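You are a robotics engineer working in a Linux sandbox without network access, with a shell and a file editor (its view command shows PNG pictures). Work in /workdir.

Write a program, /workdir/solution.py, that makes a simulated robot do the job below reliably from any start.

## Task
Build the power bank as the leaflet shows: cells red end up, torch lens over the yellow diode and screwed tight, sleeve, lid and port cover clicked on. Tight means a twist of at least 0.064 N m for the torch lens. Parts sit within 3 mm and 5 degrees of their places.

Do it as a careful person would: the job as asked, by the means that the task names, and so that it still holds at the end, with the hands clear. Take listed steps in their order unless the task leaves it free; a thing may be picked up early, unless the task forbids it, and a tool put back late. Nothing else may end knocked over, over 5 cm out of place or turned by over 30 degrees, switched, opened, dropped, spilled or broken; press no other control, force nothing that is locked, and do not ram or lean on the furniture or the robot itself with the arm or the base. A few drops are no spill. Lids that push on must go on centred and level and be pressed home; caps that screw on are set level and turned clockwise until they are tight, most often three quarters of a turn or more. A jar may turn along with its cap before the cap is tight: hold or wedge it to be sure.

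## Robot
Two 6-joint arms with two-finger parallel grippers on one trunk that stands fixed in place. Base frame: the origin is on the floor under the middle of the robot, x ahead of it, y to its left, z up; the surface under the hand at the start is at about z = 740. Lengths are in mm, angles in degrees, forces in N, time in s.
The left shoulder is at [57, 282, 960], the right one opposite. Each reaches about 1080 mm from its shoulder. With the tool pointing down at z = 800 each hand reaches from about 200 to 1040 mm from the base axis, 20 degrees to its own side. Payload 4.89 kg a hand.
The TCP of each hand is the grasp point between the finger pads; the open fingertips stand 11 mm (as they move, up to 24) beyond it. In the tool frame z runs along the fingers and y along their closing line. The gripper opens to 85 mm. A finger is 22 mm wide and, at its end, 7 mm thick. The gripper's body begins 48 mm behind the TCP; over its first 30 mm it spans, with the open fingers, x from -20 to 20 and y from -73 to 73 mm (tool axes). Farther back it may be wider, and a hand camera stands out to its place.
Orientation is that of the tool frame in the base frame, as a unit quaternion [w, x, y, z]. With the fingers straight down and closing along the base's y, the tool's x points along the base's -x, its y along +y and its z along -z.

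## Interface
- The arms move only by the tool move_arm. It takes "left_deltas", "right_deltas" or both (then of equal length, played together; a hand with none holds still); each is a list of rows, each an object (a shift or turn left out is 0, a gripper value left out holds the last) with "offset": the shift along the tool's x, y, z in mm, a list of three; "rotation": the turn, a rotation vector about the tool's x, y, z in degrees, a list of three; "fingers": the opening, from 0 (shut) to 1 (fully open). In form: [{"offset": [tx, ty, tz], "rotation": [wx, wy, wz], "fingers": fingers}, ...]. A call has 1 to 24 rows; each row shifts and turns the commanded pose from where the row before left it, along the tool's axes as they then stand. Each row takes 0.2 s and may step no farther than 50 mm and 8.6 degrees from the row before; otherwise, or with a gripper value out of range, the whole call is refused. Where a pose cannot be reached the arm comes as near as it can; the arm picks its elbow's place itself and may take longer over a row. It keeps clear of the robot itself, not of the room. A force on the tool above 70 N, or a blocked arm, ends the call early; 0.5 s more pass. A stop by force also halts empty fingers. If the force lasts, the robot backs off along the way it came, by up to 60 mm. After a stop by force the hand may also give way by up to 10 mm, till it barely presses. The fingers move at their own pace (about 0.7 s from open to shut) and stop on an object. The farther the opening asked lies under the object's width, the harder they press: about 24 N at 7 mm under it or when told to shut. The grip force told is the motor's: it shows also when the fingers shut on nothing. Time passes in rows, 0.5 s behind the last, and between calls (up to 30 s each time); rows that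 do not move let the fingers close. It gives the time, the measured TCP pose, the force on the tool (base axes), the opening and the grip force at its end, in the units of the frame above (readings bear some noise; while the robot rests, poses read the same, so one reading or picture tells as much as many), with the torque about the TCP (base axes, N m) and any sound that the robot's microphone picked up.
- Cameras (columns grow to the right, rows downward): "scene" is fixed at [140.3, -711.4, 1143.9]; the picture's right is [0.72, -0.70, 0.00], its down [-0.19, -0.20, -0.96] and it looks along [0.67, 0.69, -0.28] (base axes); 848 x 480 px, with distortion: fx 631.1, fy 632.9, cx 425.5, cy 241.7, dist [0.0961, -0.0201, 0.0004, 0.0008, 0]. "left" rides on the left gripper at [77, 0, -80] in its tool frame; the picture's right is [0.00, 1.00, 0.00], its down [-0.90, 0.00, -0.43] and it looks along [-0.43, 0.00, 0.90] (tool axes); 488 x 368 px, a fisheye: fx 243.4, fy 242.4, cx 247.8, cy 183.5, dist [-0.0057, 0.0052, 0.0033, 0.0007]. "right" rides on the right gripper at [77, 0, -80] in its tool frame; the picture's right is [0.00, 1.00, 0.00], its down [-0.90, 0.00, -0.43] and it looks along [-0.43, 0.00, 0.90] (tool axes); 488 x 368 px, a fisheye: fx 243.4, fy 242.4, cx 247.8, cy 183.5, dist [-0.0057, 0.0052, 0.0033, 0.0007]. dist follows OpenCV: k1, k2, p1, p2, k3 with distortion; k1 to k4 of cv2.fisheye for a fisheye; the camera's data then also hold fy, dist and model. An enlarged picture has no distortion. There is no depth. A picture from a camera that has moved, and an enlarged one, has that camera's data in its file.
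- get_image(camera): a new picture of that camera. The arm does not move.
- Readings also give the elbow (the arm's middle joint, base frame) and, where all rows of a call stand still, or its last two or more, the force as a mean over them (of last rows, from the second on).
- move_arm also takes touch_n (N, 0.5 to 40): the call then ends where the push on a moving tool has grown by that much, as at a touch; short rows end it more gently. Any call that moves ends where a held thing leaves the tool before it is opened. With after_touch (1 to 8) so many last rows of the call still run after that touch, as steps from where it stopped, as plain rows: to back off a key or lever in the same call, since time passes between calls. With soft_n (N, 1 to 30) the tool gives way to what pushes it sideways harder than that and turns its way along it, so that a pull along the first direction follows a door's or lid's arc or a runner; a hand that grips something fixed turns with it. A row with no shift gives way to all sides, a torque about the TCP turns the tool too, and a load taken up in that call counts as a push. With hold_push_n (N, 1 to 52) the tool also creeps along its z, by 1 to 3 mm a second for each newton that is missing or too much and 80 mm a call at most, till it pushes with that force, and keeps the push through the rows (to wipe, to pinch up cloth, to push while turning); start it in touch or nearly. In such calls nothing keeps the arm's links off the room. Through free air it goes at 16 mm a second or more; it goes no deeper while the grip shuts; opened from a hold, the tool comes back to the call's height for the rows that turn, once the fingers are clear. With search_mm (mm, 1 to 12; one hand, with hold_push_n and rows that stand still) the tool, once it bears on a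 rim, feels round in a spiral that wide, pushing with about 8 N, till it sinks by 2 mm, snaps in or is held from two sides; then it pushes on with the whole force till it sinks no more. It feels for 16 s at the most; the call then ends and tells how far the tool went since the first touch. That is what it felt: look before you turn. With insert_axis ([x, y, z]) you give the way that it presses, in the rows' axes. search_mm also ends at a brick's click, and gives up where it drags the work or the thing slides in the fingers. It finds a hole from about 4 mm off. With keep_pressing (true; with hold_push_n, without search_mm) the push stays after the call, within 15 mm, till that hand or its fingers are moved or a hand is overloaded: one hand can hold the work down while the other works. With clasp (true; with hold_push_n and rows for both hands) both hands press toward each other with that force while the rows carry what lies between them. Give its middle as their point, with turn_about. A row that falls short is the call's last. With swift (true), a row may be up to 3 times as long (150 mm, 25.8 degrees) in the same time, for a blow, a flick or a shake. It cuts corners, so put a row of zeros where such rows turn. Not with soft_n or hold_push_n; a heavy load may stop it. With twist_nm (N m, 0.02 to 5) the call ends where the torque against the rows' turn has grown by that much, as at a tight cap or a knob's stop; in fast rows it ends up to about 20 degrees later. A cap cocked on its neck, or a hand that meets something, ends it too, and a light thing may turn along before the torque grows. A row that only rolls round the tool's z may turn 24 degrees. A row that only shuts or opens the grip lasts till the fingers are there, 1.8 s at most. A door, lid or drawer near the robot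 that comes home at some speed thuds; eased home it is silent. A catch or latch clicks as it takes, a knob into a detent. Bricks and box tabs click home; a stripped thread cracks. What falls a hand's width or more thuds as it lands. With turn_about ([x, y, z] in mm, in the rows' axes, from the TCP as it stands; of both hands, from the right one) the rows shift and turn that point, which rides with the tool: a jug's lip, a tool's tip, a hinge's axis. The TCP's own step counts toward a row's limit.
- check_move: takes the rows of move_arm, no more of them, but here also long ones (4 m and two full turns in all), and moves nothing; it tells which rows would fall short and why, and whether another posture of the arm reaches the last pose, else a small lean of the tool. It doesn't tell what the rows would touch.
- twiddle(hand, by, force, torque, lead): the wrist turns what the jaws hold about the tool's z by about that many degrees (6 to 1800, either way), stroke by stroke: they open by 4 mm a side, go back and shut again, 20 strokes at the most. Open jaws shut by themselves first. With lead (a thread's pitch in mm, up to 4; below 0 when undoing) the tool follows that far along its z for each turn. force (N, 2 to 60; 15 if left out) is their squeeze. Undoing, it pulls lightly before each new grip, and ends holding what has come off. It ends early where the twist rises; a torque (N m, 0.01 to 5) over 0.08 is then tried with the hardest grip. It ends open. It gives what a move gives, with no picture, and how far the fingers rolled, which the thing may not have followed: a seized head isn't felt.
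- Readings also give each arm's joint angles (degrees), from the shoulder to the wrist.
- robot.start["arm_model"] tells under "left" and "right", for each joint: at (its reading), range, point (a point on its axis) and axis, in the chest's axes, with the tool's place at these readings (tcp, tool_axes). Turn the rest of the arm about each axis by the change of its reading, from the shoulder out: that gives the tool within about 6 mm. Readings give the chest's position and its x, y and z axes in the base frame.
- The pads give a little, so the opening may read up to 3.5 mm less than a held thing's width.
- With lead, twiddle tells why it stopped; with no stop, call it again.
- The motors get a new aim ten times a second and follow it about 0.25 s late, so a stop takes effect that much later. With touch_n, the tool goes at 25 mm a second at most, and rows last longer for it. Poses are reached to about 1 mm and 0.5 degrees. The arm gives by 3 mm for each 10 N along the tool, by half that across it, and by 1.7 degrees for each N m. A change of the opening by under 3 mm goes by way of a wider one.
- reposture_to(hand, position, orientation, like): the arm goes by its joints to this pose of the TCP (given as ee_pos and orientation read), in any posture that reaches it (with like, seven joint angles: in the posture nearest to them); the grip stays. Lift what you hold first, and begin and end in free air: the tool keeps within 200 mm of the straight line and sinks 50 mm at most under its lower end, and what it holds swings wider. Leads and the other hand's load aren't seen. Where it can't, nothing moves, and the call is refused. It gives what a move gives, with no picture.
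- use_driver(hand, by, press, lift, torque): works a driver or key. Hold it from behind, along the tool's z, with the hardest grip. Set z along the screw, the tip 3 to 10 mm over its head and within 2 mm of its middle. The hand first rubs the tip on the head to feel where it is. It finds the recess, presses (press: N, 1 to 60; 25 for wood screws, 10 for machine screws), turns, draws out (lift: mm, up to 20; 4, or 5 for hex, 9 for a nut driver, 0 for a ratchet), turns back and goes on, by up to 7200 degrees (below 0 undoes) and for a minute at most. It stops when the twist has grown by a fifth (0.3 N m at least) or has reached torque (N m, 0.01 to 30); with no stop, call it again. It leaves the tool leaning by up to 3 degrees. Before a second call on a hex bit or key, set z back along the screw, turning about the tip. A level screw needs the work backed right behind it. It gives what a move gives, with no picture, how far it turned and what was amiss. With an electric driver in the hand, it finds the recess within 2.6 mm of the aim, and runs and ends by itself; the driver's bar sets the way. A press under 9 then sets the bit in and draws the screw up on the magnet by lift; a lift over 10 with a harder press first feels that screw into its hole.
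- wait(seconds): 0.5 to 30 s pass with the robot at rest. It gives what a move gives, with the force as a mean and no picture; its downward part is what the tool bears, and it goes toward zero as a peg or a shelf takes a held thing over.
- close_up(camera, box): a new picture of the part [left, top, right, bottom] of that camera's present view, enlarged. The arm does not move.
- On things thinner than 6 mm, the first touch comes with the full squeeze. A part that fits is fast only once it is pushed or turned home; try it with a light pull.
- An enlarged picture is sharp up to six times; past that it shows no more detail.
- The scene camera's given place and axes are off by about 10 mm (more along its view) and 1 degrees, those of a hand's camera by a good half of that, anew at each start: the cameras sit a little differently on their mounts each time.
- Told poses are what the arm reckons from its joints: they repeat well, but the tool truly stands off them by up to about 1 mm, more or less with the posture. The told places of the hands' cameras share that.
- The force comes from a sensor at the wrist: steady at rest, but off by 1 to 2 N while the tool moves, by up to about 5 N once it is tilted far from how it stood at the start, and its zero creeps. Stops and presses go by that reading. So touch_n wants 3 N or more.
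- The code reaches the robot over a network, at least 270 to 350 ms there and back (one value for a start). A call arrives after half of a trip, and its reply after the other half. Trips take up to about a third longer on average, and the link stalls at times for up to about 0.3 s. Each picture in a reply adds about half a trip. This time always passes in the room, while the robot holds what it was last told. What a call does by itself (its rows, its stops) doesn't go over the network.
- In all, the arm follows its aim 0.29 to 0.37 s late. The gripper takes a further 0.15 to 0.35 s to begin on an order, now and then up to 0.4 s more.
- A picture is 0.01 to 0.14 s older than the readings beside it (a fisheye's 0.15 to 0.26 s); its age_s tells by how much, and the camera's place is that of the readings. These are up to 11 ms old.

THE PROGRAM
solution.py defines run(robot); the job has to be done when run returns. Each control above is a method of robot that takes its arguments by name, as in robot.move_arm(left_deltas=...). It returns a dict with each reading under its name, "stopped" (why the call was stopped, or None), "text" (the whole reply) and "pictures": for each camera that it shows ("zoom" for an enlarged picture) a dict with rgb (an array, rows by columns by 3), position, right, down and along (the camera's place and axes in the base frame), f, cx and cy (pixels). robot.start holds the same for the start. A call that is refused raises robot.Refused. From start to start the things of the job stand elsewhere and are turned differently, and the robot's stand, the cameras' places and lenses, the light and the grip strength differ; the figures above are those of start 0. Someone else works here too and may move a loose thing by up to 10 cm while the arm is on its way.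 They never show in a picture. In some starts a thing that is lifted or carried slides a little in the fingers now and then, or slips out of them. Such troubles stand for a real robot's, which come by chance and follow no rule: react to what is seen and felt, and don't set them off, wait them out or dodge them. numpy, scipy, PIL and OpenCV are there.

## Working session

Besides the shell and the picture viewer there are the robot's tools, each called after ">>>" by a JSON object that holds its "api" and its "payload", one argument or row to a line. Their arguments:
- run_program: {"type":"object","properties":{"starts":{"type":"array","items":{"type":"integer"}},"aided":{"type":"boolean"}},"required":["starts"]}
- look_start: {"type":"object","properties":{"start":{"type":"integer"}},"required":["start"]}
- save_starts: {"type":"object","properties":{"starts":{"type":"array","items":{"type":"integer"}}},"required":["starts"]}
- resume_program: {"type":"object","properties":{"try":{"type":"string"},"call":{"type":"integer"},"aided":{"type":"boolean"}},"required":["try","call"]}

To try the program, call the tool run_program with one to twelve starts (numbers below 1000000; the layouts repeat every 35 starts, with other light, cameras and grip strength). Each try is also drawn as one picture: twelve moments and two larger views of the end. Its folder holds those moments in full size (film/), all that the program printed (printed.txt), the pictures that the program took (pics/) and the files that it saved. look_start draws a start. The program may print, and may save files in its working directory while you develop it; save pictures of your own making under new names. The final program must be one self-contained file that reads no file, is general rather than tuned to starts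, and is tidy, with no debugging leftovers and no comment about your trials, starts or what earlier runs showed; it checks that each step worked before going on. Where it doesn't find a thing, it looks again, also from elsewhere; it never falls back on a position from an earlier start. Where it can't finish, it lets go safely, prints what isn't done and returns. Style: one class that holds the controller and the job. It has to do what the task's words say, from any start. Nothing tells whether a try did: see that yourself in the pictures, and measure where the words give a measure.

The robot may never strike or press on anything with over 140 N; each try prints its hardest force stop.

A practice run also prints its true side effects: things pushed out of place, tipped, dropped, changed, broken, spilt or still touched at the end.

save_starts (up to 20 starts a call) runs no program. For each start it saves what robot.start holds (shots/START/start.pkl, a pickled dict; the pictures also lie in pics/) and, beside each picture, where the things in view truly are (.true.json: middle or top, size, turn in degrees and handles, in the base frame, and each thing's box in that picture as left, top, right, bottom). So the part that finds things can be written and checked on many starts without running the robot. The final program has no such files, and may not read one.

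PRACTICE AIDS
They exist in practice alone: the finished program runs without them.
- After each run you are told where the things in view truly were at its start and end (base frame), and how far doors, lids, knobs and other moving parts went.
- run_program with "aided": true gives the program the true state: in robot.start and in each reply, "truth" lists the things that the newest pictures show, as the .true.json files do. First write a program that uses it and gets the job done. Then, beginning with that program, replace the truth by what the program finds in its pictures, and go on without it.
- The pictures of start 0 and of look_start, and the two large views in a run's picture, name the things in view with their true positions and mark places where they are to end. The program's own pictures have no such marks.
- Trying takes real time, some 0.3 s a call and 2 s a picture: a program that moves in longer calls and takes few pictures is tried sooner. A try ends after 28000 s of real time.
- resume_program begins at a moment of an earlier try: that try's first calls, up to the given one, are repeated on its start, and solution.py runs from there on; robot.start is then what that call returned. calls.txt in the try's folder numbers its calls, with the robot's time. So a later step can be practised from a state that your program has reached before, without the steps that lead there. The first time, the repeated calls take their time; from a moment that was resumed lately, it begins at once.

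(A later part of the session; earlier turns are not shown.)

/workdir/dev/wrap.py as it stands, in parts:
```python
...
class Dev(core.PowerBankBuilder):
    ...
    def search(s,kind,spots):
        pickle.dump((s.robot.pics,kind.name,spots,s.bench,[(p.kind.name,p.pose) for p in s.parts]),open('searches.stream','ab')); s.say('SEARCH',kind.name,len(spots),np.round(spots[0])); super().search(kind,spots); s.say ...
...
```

```bash
cd /workdir; diff <(cat tmp/src_050/f_class.py) src/f_class.py | head -120; cat dev/iv.py; cat dev/wrap.py
```

```text
93a94,98
>     def solids_of_parts(self, without=None):
>         held = [arm.load for arm in self.arms] + [without]
>         return np.vstack([NOTHING] + [posed(part.pose, part.kind.solids) for part in self.parts
>                                       if not any(part is other for other in held)])
> 
96,98c101
<         held = [arm.load for arm in self.arms] + [without]
<         return np.vstack([self.fixtures] + [posed(part.pose, part.kind.solids) for part in self.parts
<                                             if not any(part is other for other in held)])
---
>         return np.vstack([self.fixtures, self.solids_of_parts(without)])
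109c112,115
<         """The pose, raised until the moving solids are at cruising height and clear of everything."""
---
>         """The pose, raised until the moving solids are clear of everything.
> 
>         A load stays low, so that it cannot fall far, as long as the places of all parts are known.
>         """
111c117,118
<         pose = shifted(pose, UP * max(0, self.bench[2, 3] + CRUISE_HEIGHT - lowest(posed(pose, moving))))
---
>         height = (CARRY if arm.load and not any(map(self.missing, GRIPS)) else CRUISE).height
>         pose = shifted(pose, UP * max(0, self.bench[2, 3] + height - lowest(posed(pose, moving))))
123c130
<         moving = self.moving_solids(arm, opening)
---
>         moving, step = self.moving_solids(arm, opening), (CARRY if arm.load else CRUISE).step
126c133,135
<         crossing = [self.aloft(arm, passed, moving) for passed in between(arm, way_up[-1], self.aloft(arm, pose, moving))]
---
>         first, *middle, last = between(arm, way_up[-1], self.aloft(arm, pose, moving), step - 5)
>         middle = [shifted(passed, -100 * UP) if arm.load else passed for passed in middle]
>         crossing = [self.aloft(arm, passed, moving) for passed in (first, *middle, last)]
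131c140
<         if not self.move(arm, way_up + fingers + ramps + crossing[-1:]):
---
>         if not self.move(arm, way_up + fingers + ramps + crossing[-1:], step):
278c287
<                 taken = np.vstack([posed(self.bench, np.vstack([FLOOR, FURNITURE]))] + [posed(p.pose, p.kind.solids) for p in self.parts])
---
>                 taken = np.vstack([posed(self.bench, np.vstack([FLOOR, FURNITURE])), self.solids_of_parts()])
305c314,315
<         kind, others, chosen = part.kind, self.things(part), []
---
>         kind, chosen = part.kind, []
>         others = np.vstack([posed(self.bench, STANDS), self.solids_of_parts(part)])
309c319,320
<             rests = gap > -7 and abs(min(gap, clearance(solids, posed(self.bench, FLOOR)))) < play
---
>             floor, furniture = (clearance(solids, posed(self.bench, fixed)) for fixed in (FLOOR, FURNITURE))
>             rests = gap > -7 and floor > -play and furniture > -25 and min(gap, floor, furniture) < play
442c453,454
<         for shift in [home] if norm(home) < 15 else self.ways_out(part):
---
>         shifts, climb = ([home], 4 * UP) if norm(home) < 25 else (self.ways_out(part), 0 * UP)
>         for shift in shifts:
444c456
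<             obstacles = np.vstack([posed(rigid(*-share * stroke), self.things(part)) for share in np.linspace(0, 1, 5)])
---
>             obstacles = np.vstack([posed(rigid(*-share * stroke - climb), self.things(part)) for share in np.linspace(0, 1, 5)])
536c548,549
<         arm, part = plan.arm, plan.part
---
>         """Pushes a part along; the fingers climb by small steps over a rim that is in their way."""
>         arm, part, ahead = plan.arm, plan.part, unit(plan.shift)
541,542c554,560
<             self.move(arm, [shifted(arm.aim, plan.stroke)], step=4, touch_n=12)
<             self.move(arm, [shifted(arm.aim, 4 * (UP - unit(plan.shift)))])
---
>             end = shifted(arm.aim, plan.stroke)
>             for _ in range(10):
>                 if self.move(arm, [end], step=3, touch_n=8):
>                     break
>                 end = shifted(end, 0.7 * UP)
>                 self.move(arm, [shifted(arm.aim, (end[2, 3] - arm.aim[2, 3]) * UP - 3 * ahead)])
>             self.move(arm, [shifted(arm.aim, 4 * (UP - ahead))])
"""offline examine: python dev/iv.py 33/0:29,34 33/17 [draw] [given]"""
from sv import *
def stream(run,name):
    R=[]
    with open(rundir(run)+f'/{name}.stream','rb') as f:
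        while True:
            try: R.append(pickle.load(f))
            except EOFError: return R
def draw2(view,model,pose,rgb,others=NONE):
    seen=find_edges(view,model,pose,1,others); im=np.ascontiguousarray(rgb[...,::-1])
    ok=seen.found&(abs(seen.offsets)<seen.plays+0.6*seen.pixel)
    for u,v,o in zip(pixels(view,seen.points),seen.visible,ok):
        if abs(u).max()<5000: cv2.circle(im,tuple(int(a) for a in u*16),28,(255,255,0) if o else (255,0,255) if v else (128,128,128),-1,cv2.LINE_AA,4)
    return im
def crop(im,view,kind,pose,k=1.5):
    c=pixels(view,middle_of(kind,pose)); r=int(k*size_of(kind)*view.f/norm(view.camera[:3,3]-pose[:3,3]))
    return cv2.getRectSubPix(im,(2*r,2*r),tuple(map(float,c)))
def cases(args):
    for a in args:
        if not a[0].isdigit(): continue
        run,_,sel=a.partition(':'); S=load(run); b=builder(run)
        for first,name,before,bench,others,result in stream(run,'inspects'):
            if sel and str(first) not in sel.split(',') and name.split()[-1] not in sel.split(','): continue
            b.bench=bench; b.parts=[Record(kind=KINDS[n],pose=p) for n,p in others]
            yield run,first,b,Record(kind=KINDS[name],pose=before,model=None),[view_of(z) for z in S[first:first+5]],S[first:first+5],result
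if __name__=='__main__':
    ims=[]
    for run,first,b,part,V,Z,result in cases(sys.argv[1:]):
        t=time.time(); k=part.kind
        f=max((fit_freely(V,k,m,part.pose,b.things(part),(4,3,2,1.5,1,1)) for m in k.models),key=lambda f:f.merit) if 'given' in sys.argv else b.examine(V,part)
        print(run,first,k.name,f and f"mid {middle_of(k,f.pose)} yaw {heading(f.pose[:3,0]):.0f} tilt {slant(f.pose[:3,2]):.0f} sc {f.score:.2f} vis {f.visible:.2f} {f.model.tilts}",'| was',None if result is None else f'{middle_of(k,result)} tilt {slant(result[:3,2]):.0f}',f'{time.time()-t:.0f}s',flush=True)
        if f and 'draw' in sys.argv: ims+=[label(crop(draw2(v,f.model,f.pose,z['rgb'],b.things(part)),v,k,f.pose,1.5 if size_of(k)<40 else 1.1),str(first),300) for v,z in zip(V,Z)]
    if ims: grid(ims,5)
"""dev wrapper: logs calls, views, fits and states"""
import sys,pickle,time,traceback,os,importlib,copy
sys.path.insert(0,'/workdir/dev')
import numpy as np, cv2
import core
from core import *
np.set_printoptions(suppress=True,linewidth=200,precision=2)
def desc(T): return 'None' if T is None else f"{T[:3,3]} yaw {heading(T[:3,0]):.1f} tilt {slant(T[:3,2]):.1f}"
NAMES={'cell':'battery cell','deep holder':'deep cell','shallow holder':'shallow cell','sleeve':'case sleeve','lid':'top lid','jig':'bottom s'}
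class Spy:
    def __init__(s,robot,n=0):
        s.r=robot; s.start=robot.start; s.Refused=robot.Refused; s.n=n; s.pics=0; s.log=open('log.txt','w',buffering=1); s.owner=None; s.t0=time.time(); s.truth=None; s.sabotage=lambda part:False; s.rng=np.random.default_rng()
    def __getattr__(s,name):
        f=getattr(s.r,name)
        def g(**kw):
            who='>'.join([fr.name for fr in traceback.extract_stack()[:-1] if fr.filename.endswith('core.py') and fr.name not in('call','run','build','carry_out','attempt','move','<listcomp>')][-3:])
            arm=name=='move_arm' and [a for a in s.owner.arms if a.name+'_deltas' in kw][0]
            if arm and arm.load and (who.endswith('travel') and s.rng.random()<.8 or who.endswith('insert>zero_force')) and s.sabotage(arm.load):
                rows=kw[arm.name+'_deltas']; k=int(s.rng.integers(min(1,len(rows)-1),len(rows)))
                rows=[dict(x) for x in rows[:k+3]]; rows[k]['fingers']=min(1,(arm.load.width+8)/85)
                f(**{arm.name+'_deltas':rows}); s.n+=1; print('    DROPPED',arm.load.kind.name,'row',k,file=s.log); print('(test drop',arm.load.kind.name,k,')')
                r=dict(f(**{arm.name+'_deltas':[{'fingers':0}]})); r['stopped']='test drop'; s.n+=1
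            else:
                r=f(**kw); s.n+=1
            if name=='close_up':
                z=dict(r['pictures']['zoom']); h=kw['camera']; z['jpg']=cv2.imencode('.png',z.pop('rgb'))[1]; z.update(hand=h,who=who,call=s.n,truth=r.get('truth')); s.truth=r.get('truth')
                b=s.owner; arm=[a for a in b.arms if a.name==h][0]; z.update(tool=b.tool_pose(arm),w=b.opening(arm),mount=arm.mount.copy())
                pickle.dump(z,open('shots.stream','ab')); print(f'{s.n} pic#{s.pics} {h} {who}',file=s.log); s.pics+=1
            else:
                h=kw.get('hand') or ('left' if 'left_deltas' in kw else 'right')
                ex={k:v for k,v in r.items() if not k.startswith(('left_','right_','chest','stopped in')) and 'joints allow' not in k and k not in ('time','stopped','text','pictures','truth')}
                st=r['stopped'] or ''; st='TOUCH' if 'as was asked' in st and 'hand on' not in st else st
                print(f"{s.n} t{r['time']:.0f}/{time.time()-s.t0:.0f} {h[0]} {who} n{len(kw.get(h+'_deltas',[]))} at {r[h+'_ee_pos']} F {r[h+'_wrist_force']} Tz {r[h+'_ft_torque'][2]} w {r[h+'_grip_width']}",st,ex or '',file=s.log)
            return r
        return g
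class Dev(core.PowerBankBuilder):
    def say(s,*a): print('   ',*a,file=s.robot.log)
    def look(s,*a):
        v=super().look(*a); v.n=s.robot.pics-1; v.truth=s.robot.truth; return v
    def true_of(s,view,kind,pose):
        T=getattr(view,'truth',None) or []; T=T if isinstance(T,list) else T.get('things',[])
        c=carried(pose,kind.height/2*UP); T=[t for t in T if NAMES.get(kind.name,kind.name) in t['name']]
        if not T: return ''
        t=min(T,key=lambda t:norm(c-t['centre'])); return f"| mid {c.round(1)} true {t['centre']} {t['yaw']} {t['tilt']}"
    def measure(s,view,kind,guess,spread,others,*a,**k):
        r=super().measure(view,kind,guess,spread,others,*a,**k)
        pickle.dump(('measure',view.n,kind.name,guess,spread,others,a,r),open('fits.stream','ab'))
        s.say('measure',kind.name,desc(r),'' if r is None else f"d {(inv(guess)@r)[:3,3]} {turn_between(guess,r)} sc {LAST.get(id(r),0):.2f}",s.true_of(view,kind,guess if r is None else r)); return r
    def detect(s,view,kind,guess,radius,others,*a):
        r=super().detect(view,kind,guess,radius,others,*a)
        pickle.dump(('detect',view.n,kind.name,guess,radius,others,a,[f.pose for f in r]),open('fits.stream','ab'))
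        if radius<100: s.say('detect',kind.name,[f'{desc(f.pose)} sc {f.score:.2f}' for f in r[:1]],s.true_of(view,kind,r[0].pose if r else guess))
        return r
    def inspect(s,arm,part):
        before=part.pose; t=time.process_time(); others=s.things(part); r=super().inspect(arm,part); f=LASTFIT[0]
        pickle.dump((s.robot.pics-5,part.kind.name,before,s.bench,[(p.kind.name,p.pose) for p in s.parts if p is not part],part.pose if r else None),open('inspects.stream','ab'))
        s.say('INSPECT',part.kind.name,'pics',s.robot.pics-5,'from',middle_of(part.kind,before),'->',r,f and f"{desc(f.pose)} sc {f.score:.2f} vis {f.visible:.2f} {f.model.tilts}",r and desc(part.pose),s.true_of(Record(truth=s.robot.truth),part.kind,part.pose),f'{time.process_time()-t:.0f}s'); return r
    def examine(s,views,part):
        LASTFIT[0]=super().examine(views,part); return LASTFIT[0]
    def likeliest(s,part,fits,count,play):
        r=super().likeliest(part,fits,count,play)
        if count==2: s.say('candidates',[f"{middle_of(part.kind,f.pose).round()} tilt {slant(f.pose[:3,2]):.0f} sc {f.score:.2f}" for f in r])
        return r
    def glance(s,arm,part):
        before=part.pose; r=super().glance(arm,part)
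        if part.model or not r: s.say('glance',r,'moved',middle_of(part.kind,part.pose)-middle_of(part.kind,before),turn_between(before,part.pose),'sc',round(LAST['score'],2),s.true_of(Record(truth=s.robot.truth),part.kind,part.pose))
        return r
    def search(s,kind,spots):
        pickle.dump((s.robot.pics,kind.name,spots,s.bench,[(p.kind.name,p.pose) for p in s.parts]),open('searches.stream','ab')); s.say('SEARCH',kind.name,len(spots),np.round(spots[0])); super().search(kind,spots); s.say('SEARCH END missing',s.missing(kind.name))
    def add_sightings(s,views):
        n=len(s.parts); super().add_sightings(views)
        for p in s.parts[n:]: s.say('found',p.kind.name,desc(p.pose))
    def plan(s,part,*a):
        t=time.process_time(); p=super().plan(part,*a)
        s.say('plan','fit' if a[1] else f'aside{slant(a[0][0][:3,2]):.0f}',part.kind.name,desc(part.pose),f'{time.process_time()-t:.1f}s',p and f"{p.arm.name} cost {p.cost:.1f} grasp {p.grasp.tool[:3,3]} tilt {slant(-p.grasp.tool[:3,2]):.0f} open {p.grasp.opening} rolls {posture(p.arm,p.pick).roll:.0f} {posture(p.arm,p.place).roll:.0f}"); return p
    def lower(s,arm,pose,*a,**k):
        r=super().lower(arm,pose,*a,**k); t=s.tool_pose(arm); s.say('lowered',r,'off',t[:3,3]-pose[:3,3],turn_between(pose,t),f'slack {posture(arm,pose).slack:.0f}'); return r
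    def calibrate(s,arm):
        super().calibrate(arm); s.say('mount',arm.name,arm.mount[:3,3],turn_between(np.eye(4),arm.mount),'bench',desc(s.bench))
    def save(s):
        os.makedirs('states',exist_ok=True); pickle.dump({k:v for k,v in vars(s).items() if k not in('robot',)},open(f'states/{s.robot.n}.pkl','wb'))
    def carry_out(s,step):
        s.save(); s.say(f'===== STEP {s.steps_done} {step.name} at call {s.robot.n} real {time.time()-s.robot.t0:.0f}'); super().carry_out(step)
    def attempt(s,step):
        s.save(); s.say('attempt at call',s.robot.n)
        try: return super().attempt(step)
        except (InterruptedError,RuntimeError) as e: s.say('TROUBLE',e); raise
LAST={}
_fit=core.fit_model
def fit_logged(*a,**k):
    r=_fit(*a,**k); LAST[id(r.pose)]=LAST['score']=r.score; return r
core.fit_model=fit_logged
LASTFIT=[None]
def make(robot,state=None):
    if state is None:
        spy=Spy(robot); b=Dev(spy)
    else:
        spy=Spy(robot,int(os.path.basename(state)[:-4])); b=Dev.__new__(Dev); vars(b).update(pickle.load(open(state,'rb'))); b.robot=spy
        for p in b.parts: 
            p.kind=KINDS[p.kind.name]
    spy.owner=b; return b,spy
def main(robot):
    state=None
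    if 'right' not in (robot.start.get('pictures') or {}): state=open('/workdir/dev/resume.txt').read().strip()
    b,spy=make(robot,state)
    try:
        mode=open('/workdir/dev/mode.py').read(); env=dict(globals(),b=b,spy=spy); exec(mode,env)
    except Exception: traceback.print_exc(file=sys.stdout); traceback.print_exc(file=spy.log)
    print('calls',spy.n,'pics',spy.pics,'real s',round(time.time()-spy.t0),'cpu',round(time.process_time()))
```

```bash
cd /workdir; tail -n 75 runs/057_start73/log.txt | cut -c1-260
```

```text
614 pic#238 left inspect>visit>look
615 t1890/2234 l inspect>visit>travel n11 at [953.6, 343.6, 924.5] F [0.9, 0.4, 0.3] Tz -0.02 w 84.7  
616 pic#239 left inspect>visit>look
    INSPECT plus plate pics 235 from [961.69 305.32 787.89] -> False [954.67 273.56 815.14] yaw -91.4 tilt 17.9 sc 0.18 vis 0.93 (0, 50) False | mid [961.7 305.3 787.9] true [844.0, -290.0, 769.0] -91.0 90 5s
617 t1900/2243 l overlook>visit>travel n19 at [509.0, 389.4, 974.1] F [2.0, 0.8, -1.3] Tz 0.01 w 84.7  
618 pic#240 left overlook>visit>look
    candidates ['[721. 442. 814.] tilt 32 sc 0.29']
619 t1907/2251 l overlook>visit>travel n15 at [726.6, 34.1, 973.2] F [0.5, 1.4, -0.1] Tz -0.01 w 84.7  
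620 pic#241 left overlook>visit>look
    candidates ['[855. -56. 840.] tilt 46 sc 0.68', '[844.   7. 825.] tilt 8 sc 0.38']
621 t1917/2261 l visit>travel>travel n16 at [460.1, 400.2, 1019.7] F [0.1, 1.0, 0.5] Tz 0.01 w 84.7  
622 t1922/2263 r inspect>visit>travel n21 at [864.7, -93.9, 976.0] F [-0.1, 0.2, -0.4] Tz -0.01 w 85.1  
623 pic#242 right inspect>visit>look
624 t1926/2266 r inspect>visit>travel n11 at [846.3, -52.2, 965.6] F [0.1, -0.5, -0.2] Tz -0.02 w 85.1  
625 pic#243 right inspect>visit>look
626 t1930/2268 r inspect>visit>travel n12 at [846.6, -60.8, 966.4] F [0.5, 0.3, -0.8] Tz -0.02 w 85.1  
627 pic#244 right inspect>visit>look
628 t1933/2270 r inspect>visit>travel n11 at [852.8, -65.1, 965.4] F [-0.2, 0.2, -0.1] Tz -0.01 w 85.1  
629 pic#245 right inspect>visit>look
630 t1937/2273 r inspect>visit>travel n11 at [833.1, -24.4, 976.4] F [0.1, -0.2, 0.0] Tz -0.01 w 85.1  
631 pic#246 right inspect>visit>look
    INSPECT plus plate pics 242 from [855.08 -56.43 840.06] -> False [852.74 -54.12 837.91] yaw 97.1 tilt 46.5 sc 0.04 vis 1.00 (0, 50) False | mid [855.1 -56.4 840.1] true [844.0, -290.0, 769.0] -91.0 90 3s
632 t1945/2279 r visit>travel>travel n20 at [459.6, -399.5, 1019.2] F [0.4, 0.4, -0.3] Tz -0.01 w 85.1  
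633 t1949/2282 l overlook>visit>travel n18 at [881.8, 39.3, 973.6] F [0.9, 1.7, -0.4] Tz 0.0 w 84.7  
634 pic#247 left overlook>visit>look
    candidates ['[ 962. -102.  769.] tilt 61 sc 1.00', '[ 967. -100.  759.] tilt 61 sc 1.00']
635 t1960/2293 l visit>travel>travel n18 at [459.4, 400.4, 1019.8] F [1.4, 0.2, -0.8] Tz 0.01 w 84.7  
636 t1965/2296 r inspect>visit>travel n21 at [919.8, -148.4, 903.6] F [-0.1, 0.0, -0.4] Tz -0.04 w 85.1  
637 pic#248 right inspect>visit>look
638 t1969/2298 r inspect>visit>travel n11 at [922.4, -104.4, 893.4] F [-0.3, 0.0, -0.2] Tz 0.01 w 85.1  
639 pic#249 right inspect>visit>look
640 t1972/2301 r inspect>visit>travel n11 at [932.7, -108.5, 893.9] F [0.1, 0.2, -0.6] Tz -0.01 w 85.1  
641 pic#250 right inspect>visit>look
642 t1976/2303 r inspect>visit>travel n11 at [927.0, -116.5, 893.7] F [-0.3, -0.2, -0.3] Tz -0.01 w 85.1  
643 pic#251 right inspect>visit>look
644 t1980/2305 r inspect>visit>travel n11 at [894.5, -79.4, 904.4] F [-0.2, -0.2, -0.7] Tz -0.01 w 85.1  
645 pic#252 right inspect>visit>look
    INSPECT plus plate pics 248 from [ 961.75 -101.59  768.74] -> False [987.42 -85.51 752.59] yaw 88.8 tilt 24.7 sc 0.24 vis 1.00 (0, 50) False | mid [ 961.8 -101.6  768.7] true [844.0, -290.0, 769.0] -91.0 90 8s
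646 t1993/2319 r visit>travel>travel n19 at [459.3, -399.7, 1019.2] F [0.9, -0.8, -0.2] Tz -0.02 w 85.1  
647 t1997/2321 l overlook>visit>travel n14 at [522.7, 41.4, 974.3] F [1.3, 0.7, 0.1] Tz -0.02 w 84.7  
648 pic#253 left overlook>visit>look
    candidates ['[456.   4. 790.] tilt 56 sc 0.18', '[456.   4. 790.] tilt 55 sc 0.17']
649 t2004/2328 l visit>travel>travel n14 at [460.1, 400.4, 1019.4] F [0.0, 1.3, -0.7] Tz 0.0 w 84.7  
650 t2007/2330 r overlook>visit>travel n13 at [721.6, -211.7, 973.3] F [-0.1, -0.4, -0.2] Tz 0.0 w 85.1  
651 pic#254 right overlook>visit>look
    candidates ['[ 846. -292.  786.] tilt 51 sc 0.68', '[ 842. -288.  792.] tilt 51 sc 0.66']
652 t2018/2341 r inspect>visit>travel n18 at [845.2, -331.5, 922.2] F [-0.5, -0.2, -0.7] Tz -0.01 w 85.1  
653 pic#255 right inspect>visit>look
654 t2022/2343 r inspect>visit>travel n11 at [838.9, -285.8, 911.8] F [0.5, -0.6, -0.1] Tz 0.0 w 85.1  
655 pic#256 right inspect>visit>look
656 t2026/2346 r inspect>visit>travel n12 at [836.8, -293.8, 911.8] F [0.3, -0.2, 0.0] Tz -0.02 w 85.1  
657 pic#257 right inspect>visit>look
658 t2030/2348 r inspect>visit>travel n12 at [840.8, -300.8, 912.1] F [0.2, 0.1, 0.0] Tz -0.01 w 85.1  
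659 pic#258 right inspect>visit>look
660 t2033/2351 r inspect>visit>travel n11 at [833.4, -255.4, 922.0] F [0.1, 0.0, -0.2] Tz -0.01 w 85.1  
661 pic#259 right inspect>visit>look
    INSPECT plus plate pics 255 from [ 845.84 -291.87  786.27] -> False [ 838.8  -276.61  771.05] yaw 89.0 tilt 75.1 sc 0.00 vis 0.99 (0, 50) False | mid [ 845.8 -291.9  786.3] true [844.0, -290.0, 769.0] -91.0 90 8s
662 t2045/2364 r overlook>visit>travel n17 at [910.6, -209.1, 973.8] F [-0.2, -0.5, -0.5] Tz -0.01 w 85.1  
663 pic#260 right overlook>visit>look
    candidates ['[ 987. -127.  777.] tilt 60 sc 0.50', '[1052. -150.  860.] tilt 47 sc 0.29']
664 t2055/2375 r overlook>visit>travel n14 at [513.9, -217.0, 972.9] F [0.4, -0.2, -0.5] Tz -0.01 w 85.1  
665 pic#261 right overlook>visit>look
    candidates ['[ 654. -257.  777.] tilt 34 sc 0.42', '[ 664. -238.  766.] tilt 32 sc 0.42']
666 t2064/2385 r overlook>visit>travel n11 at [718.9, -378.4, 972.7] F [0.0, -0.2, -0.5] Tz 0.0 w 85.1  
667 pic#262 right overlook>visit>look
    candidates ['[ 847. -287.  786.] tilt 51 sc 0.71', '[ 833. -385.  848.] tilt 44 sc 0.32']
668 t2073/2395 r overlook>visit>travel n9 at [908.9, -377.6, 973.0] F [-0.1, -0.3, -0.6] Tz -0.01 w 85.1  
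669 pic#263 right overlook>visit>look
    candidates ['[ 978. -476.  807.] tilt 51 sc 0.32', '[ 988. -486.  789.] tilt 51 sc 0.34']
670 t2083/2406 r overlook>visit>travel n14 at [508.9, -379.4, 973.2] F [0.5, 0.1, -1.0] Tz 0.0 w 85.1  
671 pic#264 right overlook>visit>look
    candidates ['[ 715. -371.  763.] tilt 53 sc 0.35', '[ 455. -307.  773.] tilt 22 sc 0.17']
    SEARCH END missing 1
672 t2090/2414 r withdraw>travel n6 at [459.4, -399.9, 1020.1] F [0.0, -0.3, -0.2] Tz -0.02 w 85.1  
673 t2092/2415 l withdraw>travel n5 at [460.0, 400.3, 1019.5] F [1.0, 0.0, -0.8] Tz 0.0 w 84.7  
```

```bash
cd /workdir; grep -n "STEP 13" -A 45 runs/057_start73/log.txt | cut -c1-260; ls runs/057_start73; grep -n "F \[" runs/057_start73/log.txt | awk -F'F \\[' '{split($2,a,"]"); split(a[1],f,","); m=sqrt(f[1]^2+f[2]^2+f[3]^2); if (m>9) print $0}' | cut -c1-200 | tail -20
```

```text
526:    ===== STEP 13 plus plate at call 316 real 1360
527-    attempt at call 316
528-    plan fit plus plate [ 840.68 -289.33  757.18] yaw 90.1 tilt 0.0 0.1s right cost 25.4 grasp [ 0.    0.   19.68] tilt 0 open 58.8 rolls 90 70
529-317 t1007/1363 l sight_stack>travel>travel n19 at [459.8, 399.8, 1019.2] F [0.7, 0.6, -0.8] Tz 0.01 w 84.7  
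530-318 t1012/1365 r fit>sight_stack>travel n19 at [856.4, 3.2, 901.1] F [-0.1, 0.8, 0.9] Tz 0.01 w 84.7  
531-319 pic#101 right fit>sight_stack>look
532-    measure shallow holder [864.02   4.82 809.6 ] yaw -90.5 tilt 0.3 d [ 0.44 -0.25  0.1 ] [-0.04  0.29 -0.08] sc 1.00 | mid [864.    4.8 815.4] true [864.0, 4.0, 819.0] 90.0 0
533-320 t1016/1368 r fit>pick>travel n13 at [840.7, -288.5, 850.1] F [-0.1, 0.2, 0.5] Tz 0.01 w 58.8  
534-321 pic#102 right pick>glance>look
535-    detect plus plate ['[ 841.14 -289.73  756.38] yaw 90.0 tilt 0.0 sc 1.00'] | mid [ 841.1 -289.7  757.4] true [842.0, -290.0, 757.0] -90.0 0
536-322 t1021/1371 r fit>pick>lower n16 at [840.9, -290.1, 776.9] F [-0.1, 0.5, 0.6] Tz 0.0 w 58.8  
537-    lowered True off [-0.24 -0.37  0.84] [ 0.    0.16 -0.09] slack 134
538-323 t1023/1374 r fit>pick>grip n1 at [843.3, -290.1, 778.1] F [6.9, -0.1, 2.2] Tz -0.29 w 2.2  
539-324 t1026/1377 r fit>pick>let_go n4 at [840.8, -289.5, 806.4] F [0.1, -0.4, -0.3] Tz -0.02 w 59.2  
540-    TROUBLE the plus plate was not caught
541-    SEARCH plus plate 3 [ -23. -295.    0.]
542-325 t1031/1380 r overlook>visit>travel n17 at [785.4, -298.7, 974.1] F [0.4, 0.2, -0.1] Tz -0.01 w 85.1  
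543-326 pic#103 right overlook>visit>look
544-    candidates ['[ 933. -230.  790.] tilt 51 sc 1.00', '[ 957. -175.  765.] tilt 49 sc 1.00']
545-327 t1045/1404 r inspect>visit>travel n18 at [934.4, -268.7, 925.7] F [0.2, 0.2, 0.8] Tz 0.01 w 85.1  
546-328 pic#104 right inspect>visit>look
547-329 t1049/1406 r inspect>visit>travel n11 at [925.1, -224.7, 915.6] F [0.2, 0.2, 0.4] Tz 0.01 w 85.1  
548-330 pic#105 right inspect>visit>look
549-331 t1053/1409 r inspect>visit>travel n12 at [924.0, -232.5, 915.3] F [0.2, -0.2, 0.4] Tz 0.01 w 85.1  
550-332 pic#106 right inspect>visit>look
551-333 t1056/1411 r inspect>visit>travel n11 at [928.9, -238.1, 915.3] F [-0.3, 0.3, -0.1] Tz 0.0 w 85.1  
552-334 pic#107 right inspect>visit>look
553-335 t1060/1414 r inspect>visit>travel n11 at [918.8, -194.3, 925.6] F [0.6, 0.2, 0.3] Tz -0.01 w 85.1  
554-336 pic#108 right inspect>visit>look
555-    INSPECT plus plate pics 104 from [ 933.   -230.14  789.6 ] -> False [ 943.37 -208.57  772.82] yaw -91.1 tilt 48.2 sc 0.09 vis 0.97 (0, 50) False | mid [ 933.  -230.1  789.6] true [844.0, -290.0, 769.0] -91.0 90 3s
556-337 t1069/1422 r inspect>visit>travel n24 at [936.0, -212.2, 905.3] F [-0.5, 0.1, 0.2] Tz 0.01 w 85.1  
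557-338 t1071/1424 r inspect>visit>travel n5 at [938.8, -215.3, 900.6] F [0.2, -0.2, 0.5] Tz 0.0 w 85.1  
558-339 pic#109 right inspect>visit>look
559-340 t1075/1426 r inspect>visit>travel n11 at [943.8, -169.6, 891.0] F [0.6, 0.0, 0.3] Tz -0.01 w 85.1  
560-341 pic#110 right inspect>visit>look
561-342 t1078/1429 r inspect>visit>travel n11 at [947.8, -177.4, 890.5] F [0.0, 0.2, 0.8] Tz -0.01 w 85.1  
562-343 pic#111 right inspect>visit>look
563-344 t1082/1432 r inspect>visit>travel n11 at [947.9, -183.5, 890.1] F [0.2, 0.2, 1.0] Tz -0.01 w 85.1  
564-345 pic#112 right inspect>visit>look
565-346 t1085/1435 r inspect>visit>travel n11 at [918.9, -143.1, 900.9] F [1.0, 0.4, 0.6] Tz 0.0 w 85.1  
566-347 pic#113 right inspect>visit>look
567-    INSPECT plus plate pics 109 from [ 956.6  -174.65  764.88] -> False [ 970.95 -158.86  770.32] yaw -91.2 tilt 94.0 sc 0.00 vis 1.00 (0, 50) False | mid [ 956.6 -174.7  764.9] true [844.0, -290.0, 769.0] -91.0 90 6s
568-348 t1095/1445 r overlook>visit>travel n10 at [821.5, -342.2, 973.0] F [0.1, -0.1, 0.6] Tz 0.0 w 85.1  
569-349 pic#114 right overlook>visit>look
570-    candidates ['[ 950. -185.  784.] tilt 61 sc 1.00', '[ 774. -385.  847.] tilt 64 sc 0.58']
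571-350 t1109/1463 r inspect>visit>travel n24 at [935.7, -224.6, 922.2] F [0.1, 0.3, 0.1] Tz 0.0 w 85.1  
calls.txt
film
film.png
fits.stream
inspects.stream
log.txt
pics
printed.txt
searches.stream
shots.stream
solution.py
states
```

```bash
cd /workdir; python dev/tv.py 57/73 5 380 255-259; cp tmp/a.png tmp/b.png; grep -n "INSPECT circuit" runs/057_start71/log.txt | cut -c1-300 | head; cat dev/tv.py
```

```text
527:    INSPECT circuit board pics 99 from [929.38 -98.24 753.61] -> True [928.69 -98.41 754.25] yaw -124.9 tilt 3.6 sc 0.74 vis 0.97 (0, 50) [928.69 -98.41 754.25] yaw -124.9 tilt 3.6 | mid [928.7 -98.4 755.1] true [928.0, -98.0, 752.0] -125.0 177 13s
553:    INSPECT circuit board pics 104 from [943.02 -77.92 755.05] -> True [939.89 -76.98 754.06] yaw 56.8 tilt 1.3 sc 0.73 vis 0.97 (0, 50) [939.89 -76.98 754.06] yaw 56.8 tilt 1.3 | mid [939.9 -77.  754.9] true [940.0, -76.0, 752.0] -123.0 179 14s
578:    INSPECT circuit board pics 109 from [953.6  -56.05 754.86] -> True [952.74 -56.68 753.54] yaw -122.3 tilt 1.6 sc 0.74 vis 1.00 (0, 50) [952.74 -56.68 753.54] yaw -122.3 tilt 1.6 | mid [952.7 -56.7 754.3] true [952.0, -56.0, 751.0] -122.0 179 13s
603:    INSPECT circuit board pics 114 from [966.09 -35.56 754.34] -> True [963.54 -35.81 753.49] yaw -119.1 tilt 1.7 sc 0.73 vis 1.00 (0, 50) [963.54 -35.81 753.49] yaw -119.1 tilt 1.7 | mid [963.5 -35.8 754.3] true [963.0, -35.0, 751.0] -119.0 179 11s
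637:    INSPECT circuit board pics 121 from [ 630.22 -175.51  740.8 ] -> True [ 630.17 -176.07  745.68] yaw -149.9 tilt 1.3 sc 0.73 vis 1.00 (0, 50) [ 630.17 -176.07  745.68] yaw -149.9 tilt 1.3 | mid [ 630.2 -176.1  746.5] true [630.0, -176.0, 743.0] -150.0 179 10s
675:    INSPECT circuit board pics 129 from [630.16 -45.51 740.8 ] -> True [630.04 -44.93 745.61] yaw -149.6 tilt 1.4 sc 0.72 vis 1.00 (0, 50) [630.04 -44.93 745.61] yaw -149.6 tilt 1.4 | mid [630.  -44.9 746.4] true [630.0, -44.0, 743.0] -150.0 179 9s
750:    INSPECT circuit board pics 137 from [ 630.22 -175.51  740.8 ] -> True [ 629.48 -175.66  745.41] yaw -150.0 tilt 1.3 sc 0.73 vis 1.00 (0, 50) [ 629.48 -175.66  745.41] yaw -150.0 tilt 1.3 | mid [ 629.5 -175.7  746.2] true [630.0, -175.0, 743.0] -150.0 179 10s
825:    INSPECT circuit board pics 145 from [630.16 -45.51 740.8 ] -> True [629.58 -45.99 745.67] yaw -150.2 tilt 1.2 sc 0.74 vis 1.00 (0, 50) [629.58 -45.99 745.67] yaw -150.2 tilt 1.2 | mid [629.6 -46.  746.5] true [630.0, -46.0, 743.0] -150.0 179 9s
863:    INSPECT circuit board pics 153 from [ 630.22 -175.51  740.8 ] -> True [ 631.3  -175.18  745.5 ] yaw -150.1 tilt 1.3 sc 0.74 vis 1.00 (0, 50) [ 631.3  -175.18  745.5 ] yaw -150.1 tilt 1.3 | mid [ 631.3 -175.2  746.3] true [631.0, -175.0, 743.0] -150.0 179 7s
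938:    INSPECT circuit board pics 161 from [630.16 -45.51 740.8 ] -> True [629.86 -45.89 745.59] yaw -150.0 tilt 1.2 sc 0.73 vis 1.00 (0, 50) [629.86 -45.89 745.59] yaw -150.0 tilt 1.2 | mid [629.8 -45.9 746.4] true [630.0, -45.0, 743.0] -150.0 179 8s
import sys,pickle,time,glob,os
sys.path.insert(0,'/workdir'); sys.path.insert(0,'/workdir/dev')
from ef import grid
import core
from core import *
np.set_printoptions(suppress=True,linewidth=200,precision=2)
NONE=slab(1,1,0,1)
def desc(T):
    return f"{T[:3,3]} yaw {heading(T[:3,0]):.1f} tilt {slant(T[:3,2]):.1f}"
def draw(view,model,pose,rgb,others=NONE,k=1):
    seen=find_edges(view,model,pose,.7,others); im=cv2.resize(np.ascontiguousarray(rgb[...,::-1]),None,fx=k,fy=k)
    ok=seen.found&(abs(seen.offsets)<0.3+0.6*seen.pixel)
    for u,v,o in zip(pixels(view,seen.points),seen.visible,ok):
        if abs(u).max()<5000: cv2.circle(im,tuple(int(a) for a in ((u+.5)*k-.5)*16),20,(255,255,0) if o else (255,0,255) if v else (128,128,128),-1,cv2.LINE_AA,4)
    return im
def M(e,h=0): return Record(edges=e,solids=NONE-np.r_[0,0,999,[0]*13],height=h,play=.3)
def dims(V,model,x,pose,free,others=NONE,dof=(0,1,5),solids=None):
    x=np.array(x,float); mk=lambda y:(M(model(*y)) if solids is None else Record(edges=model(*y),solids=solids,play=.3))
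    for it in range(6):
        J=[];R=[]
        for v in V:
            s=find_edges(v,mk(x),pose,1.5 if it<2 else .8,others); cols=[]
            if not s.found.any(): continue
            for k in free:
                y=x.copy(); y[k]+=1e-3; s2=facing_edges(v,mk(y),pose); cols.append((((s2.points-s.points)*s.normals).sum(1)/1e-3)[s.found])
            J.append(np.c_[np.array(cols).T.reshape(s.found.sum(),-1),edge_slopes(s,pose)[:,dof]]); R.append(s.offsets[s.found])
        J=np.vstack(J);R=np.concatenate(R); d=robust_step(J,R,.3,np.ones(J.shape[1])*5,np.zeros(J.shape[1])); x[list(free)]+=d[:len(free)]; c=np.zeros(6); c[list(dof)]=d[len(free):]; pose=pose@nudge(c)
    print(x,desc(pose),'med',np.median(abs(R)).round(3),len(R)); return x,pose
def rundir(n):
    a=str(n).split('/'); return glob.glob(f'/workdir/runs/{int(a[0]):03d}_start'+(a[1] if a[1:] else '*'))[0]
def load(n):
    S=[]
    with open(rundir(n)+'/shots.stream','rb') as f:
        while True:
            try: z=pickle.load(f)
            except EOFError: return S
            z['rgb']=cv2.imdecode(z.pop('jpg'),cv2.IMREAD_COLOR); S.append(z)
def view_of(z,mount=None):
    return make_view(z,z['mount'] if mount is None else mount,posed(z['tool'],np.vstack([finger_solids(z['w']),PALM])))
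def label(im,t,sz=None):
    im=np.ascontiguousarray(im)
    if sz: k=sz/max(im.shape[:2]); im=cv2.resize(im,None,fx=k,fy=k,interpolation=cv2.INTER_AREA)
    cv2.putText(im,t,(3,14),0,.5,(0,255,255),1); return im
def fits(n):
    F=[]
    with open(rundir(n)+'/fits.stream','rb') as f:
        while True:
            try: F.append(pickle.load(f))
            except EOFError: return F
if __name__=='__main__':
    S=load(sys.argv[1]); cols,sz=int(sys.argv[2]),int(sys.argv[3]); idx=[]
    for a in sys.argv[4:]:
        idx+=list(range(int(a.split('-')[0]),min(len(S),int(a.split('-')[-1])+1))) if a[0].isdigit() else [i for i,z in enumerate(S) if a in z['who']]
    grid([label(S[i]['rgb'][...,::-1],f"{i} {S[i]['hand'][0]} {S[i]['who'][-28:]}",sz) for i in idx],cols)
```

View /workdir/tmp/b.png

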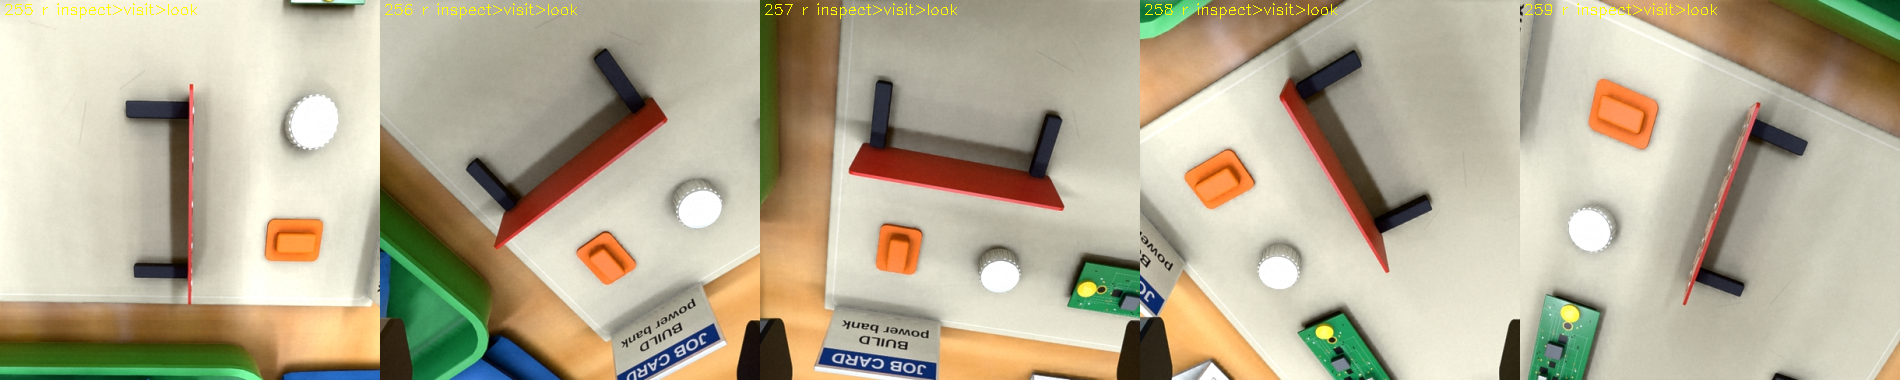

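```bash
cd /workdir; python dev/tv.py 57/73 3 600 102-103 254; cp tmp/a.png tmp/b.png; python dev/tv.py 57/71 5 380 99-103; grep -n "found\|mount" runs/057_start73/log.txt | cut -c1-200; cat runs/057_start73/printed.txt | head -30
```

```text
26:    mount right [-1.66  3.07  3.22] [-0.38  0.26 -0.4 ] bench [864.18   5.36 748.  ] yaw -0.0 tilt 0.0
49:    mount left [5.82 2.55 8.9 ] [-0.35 -0.45 -0.55] bench [864.88   5.23 748.  ] yaw -0.1 tilt 0.0
68:    found sleeve [914.59 290.11 747.85] yaw 90.0 tilt 0.0
69:    found lid [914.65 150.24 748.63] yaw -90.0 tilt 0.0
70:    found deep holder [ 730.93 -279.71  747.69] yaw 107.5 tilt 0.0
71:    found shallow holder [ 646.26 -115.88  740.41] yaw 101.3 tilt 0.0
72:    found minus plate [ 758.92 -149.65  755.6 ] yaw 89.8 tilt 0.0
73:    found plus plate [ 840.68 -289.33  757.18] yaw 90.1 tilt 0.0
74:    found circuit board [ 924.19 -149.37  754.95] yaw -89.9 tilt 0.0
75:    found cell [803.68 137.19 747.99] yaw -0.1 tilt 0.0
76:    found cell [743.8  137.31 747.99] yaw -0.1 tilt 0.0
77:    found cell [743.83 179.12 747.99] yaw -0.1 tilt 0.0
78:    found cell [804.93 179.24 747.99] yaw -0.1 tilt 0.0
79:    found cell [804.94 221.12 747.99] yaw -0.1 tilt 0.0
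80:    found cell [744.1  305.17 747.99] yaw -0.1 tilt 0.0
81:    found cell [803.83 304.99 747.99] yaw -0.1 tilt 0.0
82:    found cell [743.84 221.4  747.99] yaw -0.1 tilt 0.0
83:    found cell [743.89 263.31 747.99] yaw -0.1 tilt 0.0
84:    found cell [803.83 263.19 747.99] yaw -0.1 tilt 0.0
85:    found port cover [ 924.1  -314.39  747.98] yaw -0.1 tilt 0.0
86:    found torch lens [ 923.77 -249.58  748.01] yaw -0.1 tilt 0.0
(test drop minus plate 10 )
Trying again: the minus plate left the fingers.
Trying again: the minus plate was not caught.
(test drop deep holder 17 )
Trying again: the deep holder left the fingers.
(test drop shallow holder 11 )
Trying again: the shallow holder left the fingers.
(test drop shallow holder 5 )
Trying again: the shallow holder left the fingers.
Trying again: the plus plate was not caught.
Trying again: the plus plate was not where it had been seen.
Stopped: the plus plate was not found. Not done: plus plate, circuit board, sleeve, lid, torch lens, port cover.
calls 673 pics 265 real s 2415 cpu 633
```

View /workdir/tmp/b.png

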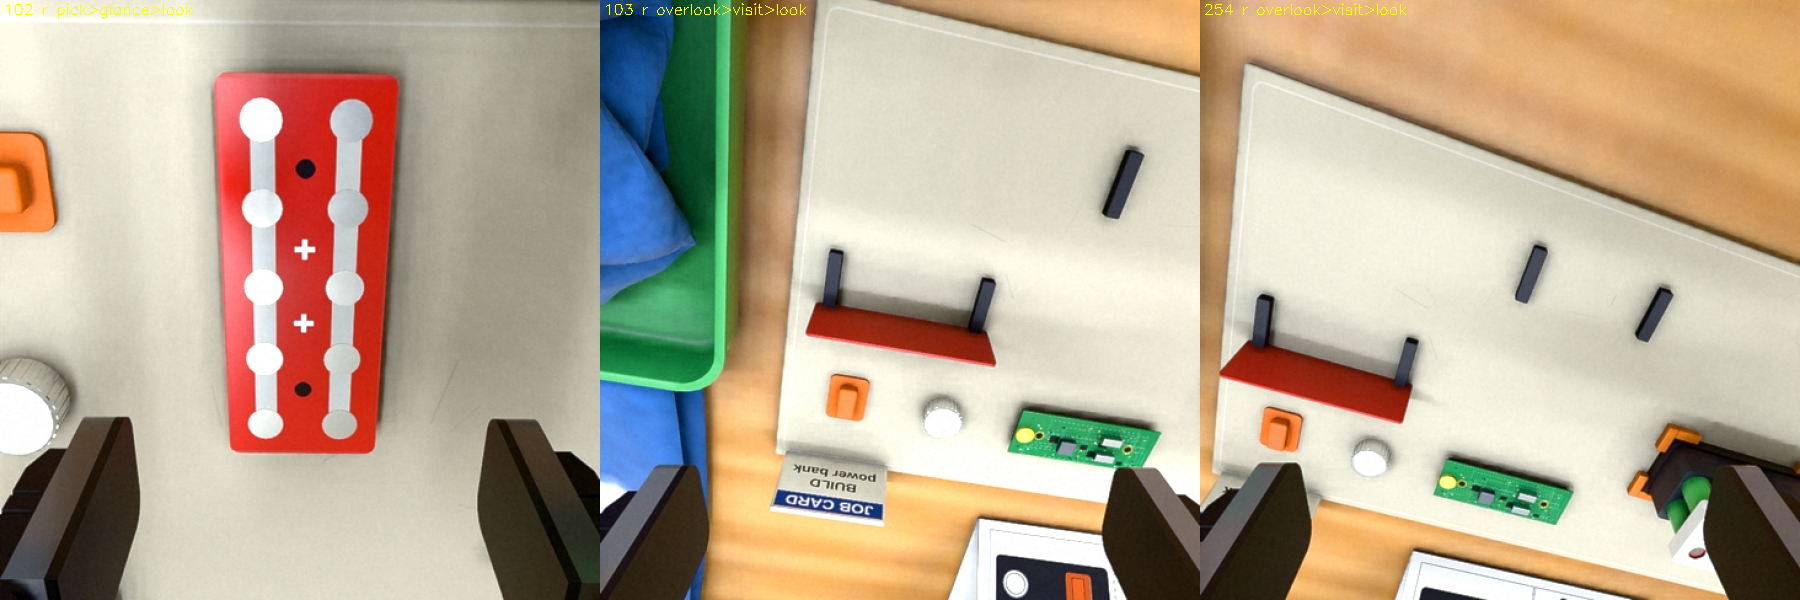

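View /workdir/tmp/a.png

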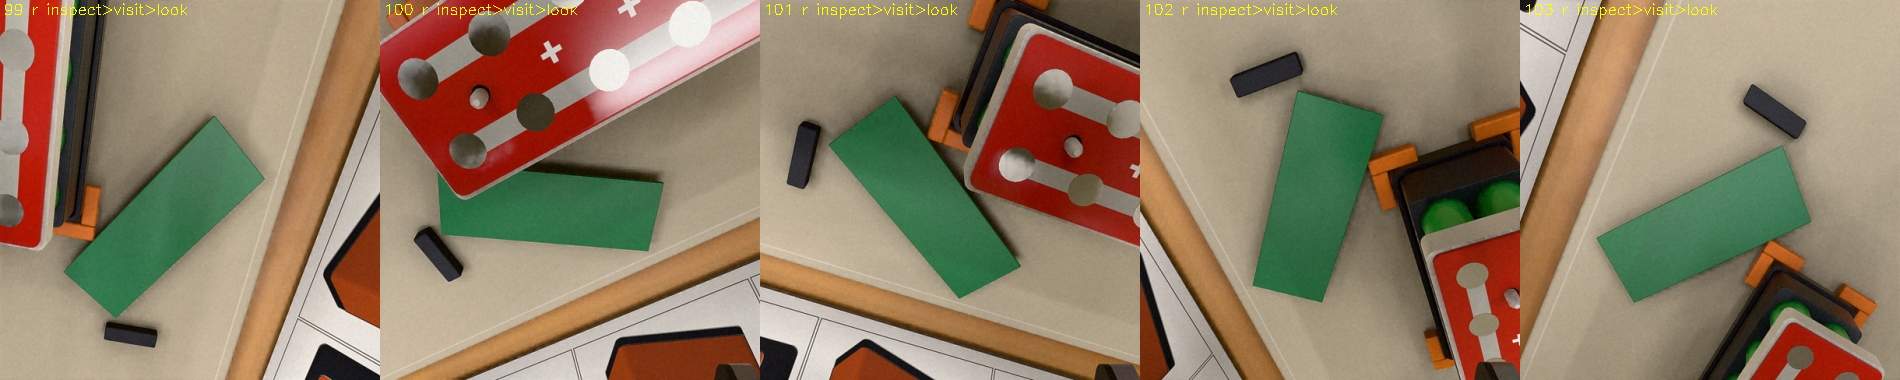

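```bash
cd /workdir; cat > tmp/thin.py <<'E'
import re,glob,numpy as np
R=[]
for f in sorted(glob.glob('runs/0[345]*/log.txt')):
    L=open(f).read().split('\n')
    for i,l in enumerate(L):
        m=re.match(r"\s+detect (minus plate|plus plate|circuit board) \['\[\s*(\S+)\s+(\S+)\s+(\S+?)\s*\].*true \[(\S+), (\S+), (\S+)\]",l)
        if m and float(m[4])>753.5 and float(m[4])<759:
            blk='\n'.join(L[i+1:i+6]); o=re.search(r'lowered True off \[\s*(\S+)\s+(\S+)\s+(\S+?)\s*\]',blk); g=re.search(r'pick>grip n1 at \[(\S+), (\S+), (\S+)\] F \[(\S+), (\S+), (\S+)\].* w (\S+)',blk); lo=re.search(r'pick>lower n\d+ at \[(\S+), (\S+), (\S+)\]',blk)
            if o and g: R.append((f[5:16],m[1],float(m[4])-756,float(o[3]),float(g[3])-float(lo[3]),float(g[6]),float(g[7]),float(g[1])-float(m[5]),float(g[4])))
print(len(R))
for n in ('minus plate','plus plate','circuit board'):
    A=np.array([r[2:] for r in R if r[1]==n]); print(n,len(A)); print(' mean',A.mean(0).round(2),'\n sd',A.std(0).round(2),'\n max',A.max(0).round(2),'\n min',A.min(0).round(2)); print(np.sort(A[:,0]+A[:,1]).round(1)[-12:])
for r in R:
    if r[6]<33: print(r)
E
python tmp/thin.py
```

```text
140
minus plate 56
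 mean [ 5.400e-01 -1.200e-01  1.200e-01  2.600e-01  4.284e+01  2.800e-01
 -1.000e-02] 
 sd [0.22 0.44 0.23 0.48 0.09 0.62 0.4 ] 
 max [ 1.31  0.77  0.6   2.4  43.2   1.6   1.  ] 
 min [ 0.07 -1.11 -1.2  -1.1  42.7  -1.6  -1.1 ]
[0.7 0.8 0.8 0.8 0.9 0.9 0.9 0.9 1.1 1.5 1.6 1.7]
plus plate 41
 mean [ 0.56 -0.15  0.19  0.54 40.81  0.19  0.12] 
 sd [0.37 0.57 0.53 1.37 9.   0.7  1.21] 
 max [ 1.15  1.03  3.1   6.9  43.2   2.    6.9 ] 
 min [-1.21 -1.26 -0.6  -1.1   0.   -1.1  -1.9 ]
[0.7 0.7 0.8 0.9 0.9 1.  1.1 1.2 1.4 1.4 1.5 2. ]
circuit board 43
 mean [-0.24 -0.06  0.2   0.52 35.97 -0.04  0.04] 
 sd [0.28 0.56 0.14 0.79 0.06 0.63 0.67] 
 max [ 0.25  1.05  0.6   3.2  36.1   1.3   2.2 ] 
 min [-0.72 -1.12 -0.2  -0.8  35.8  -1.4  -1.7 ]
[0.2 0.2 0.2 0.2 0.3 0.3 0.4 0.5 0.5 0.7 0.7 0.9]
('034_start13', 'plus plate', 0.4900000000000091, 1.03, 3.1000000000000227, 6.9, 0.0, -0.7000000000000455, -1.9)
('057_start73', 'plus plate', 0.37999999999999545, 0.84, 1.2000000000000455, 2.2, 2.2, 1.2999999999999545, 6.9)
```

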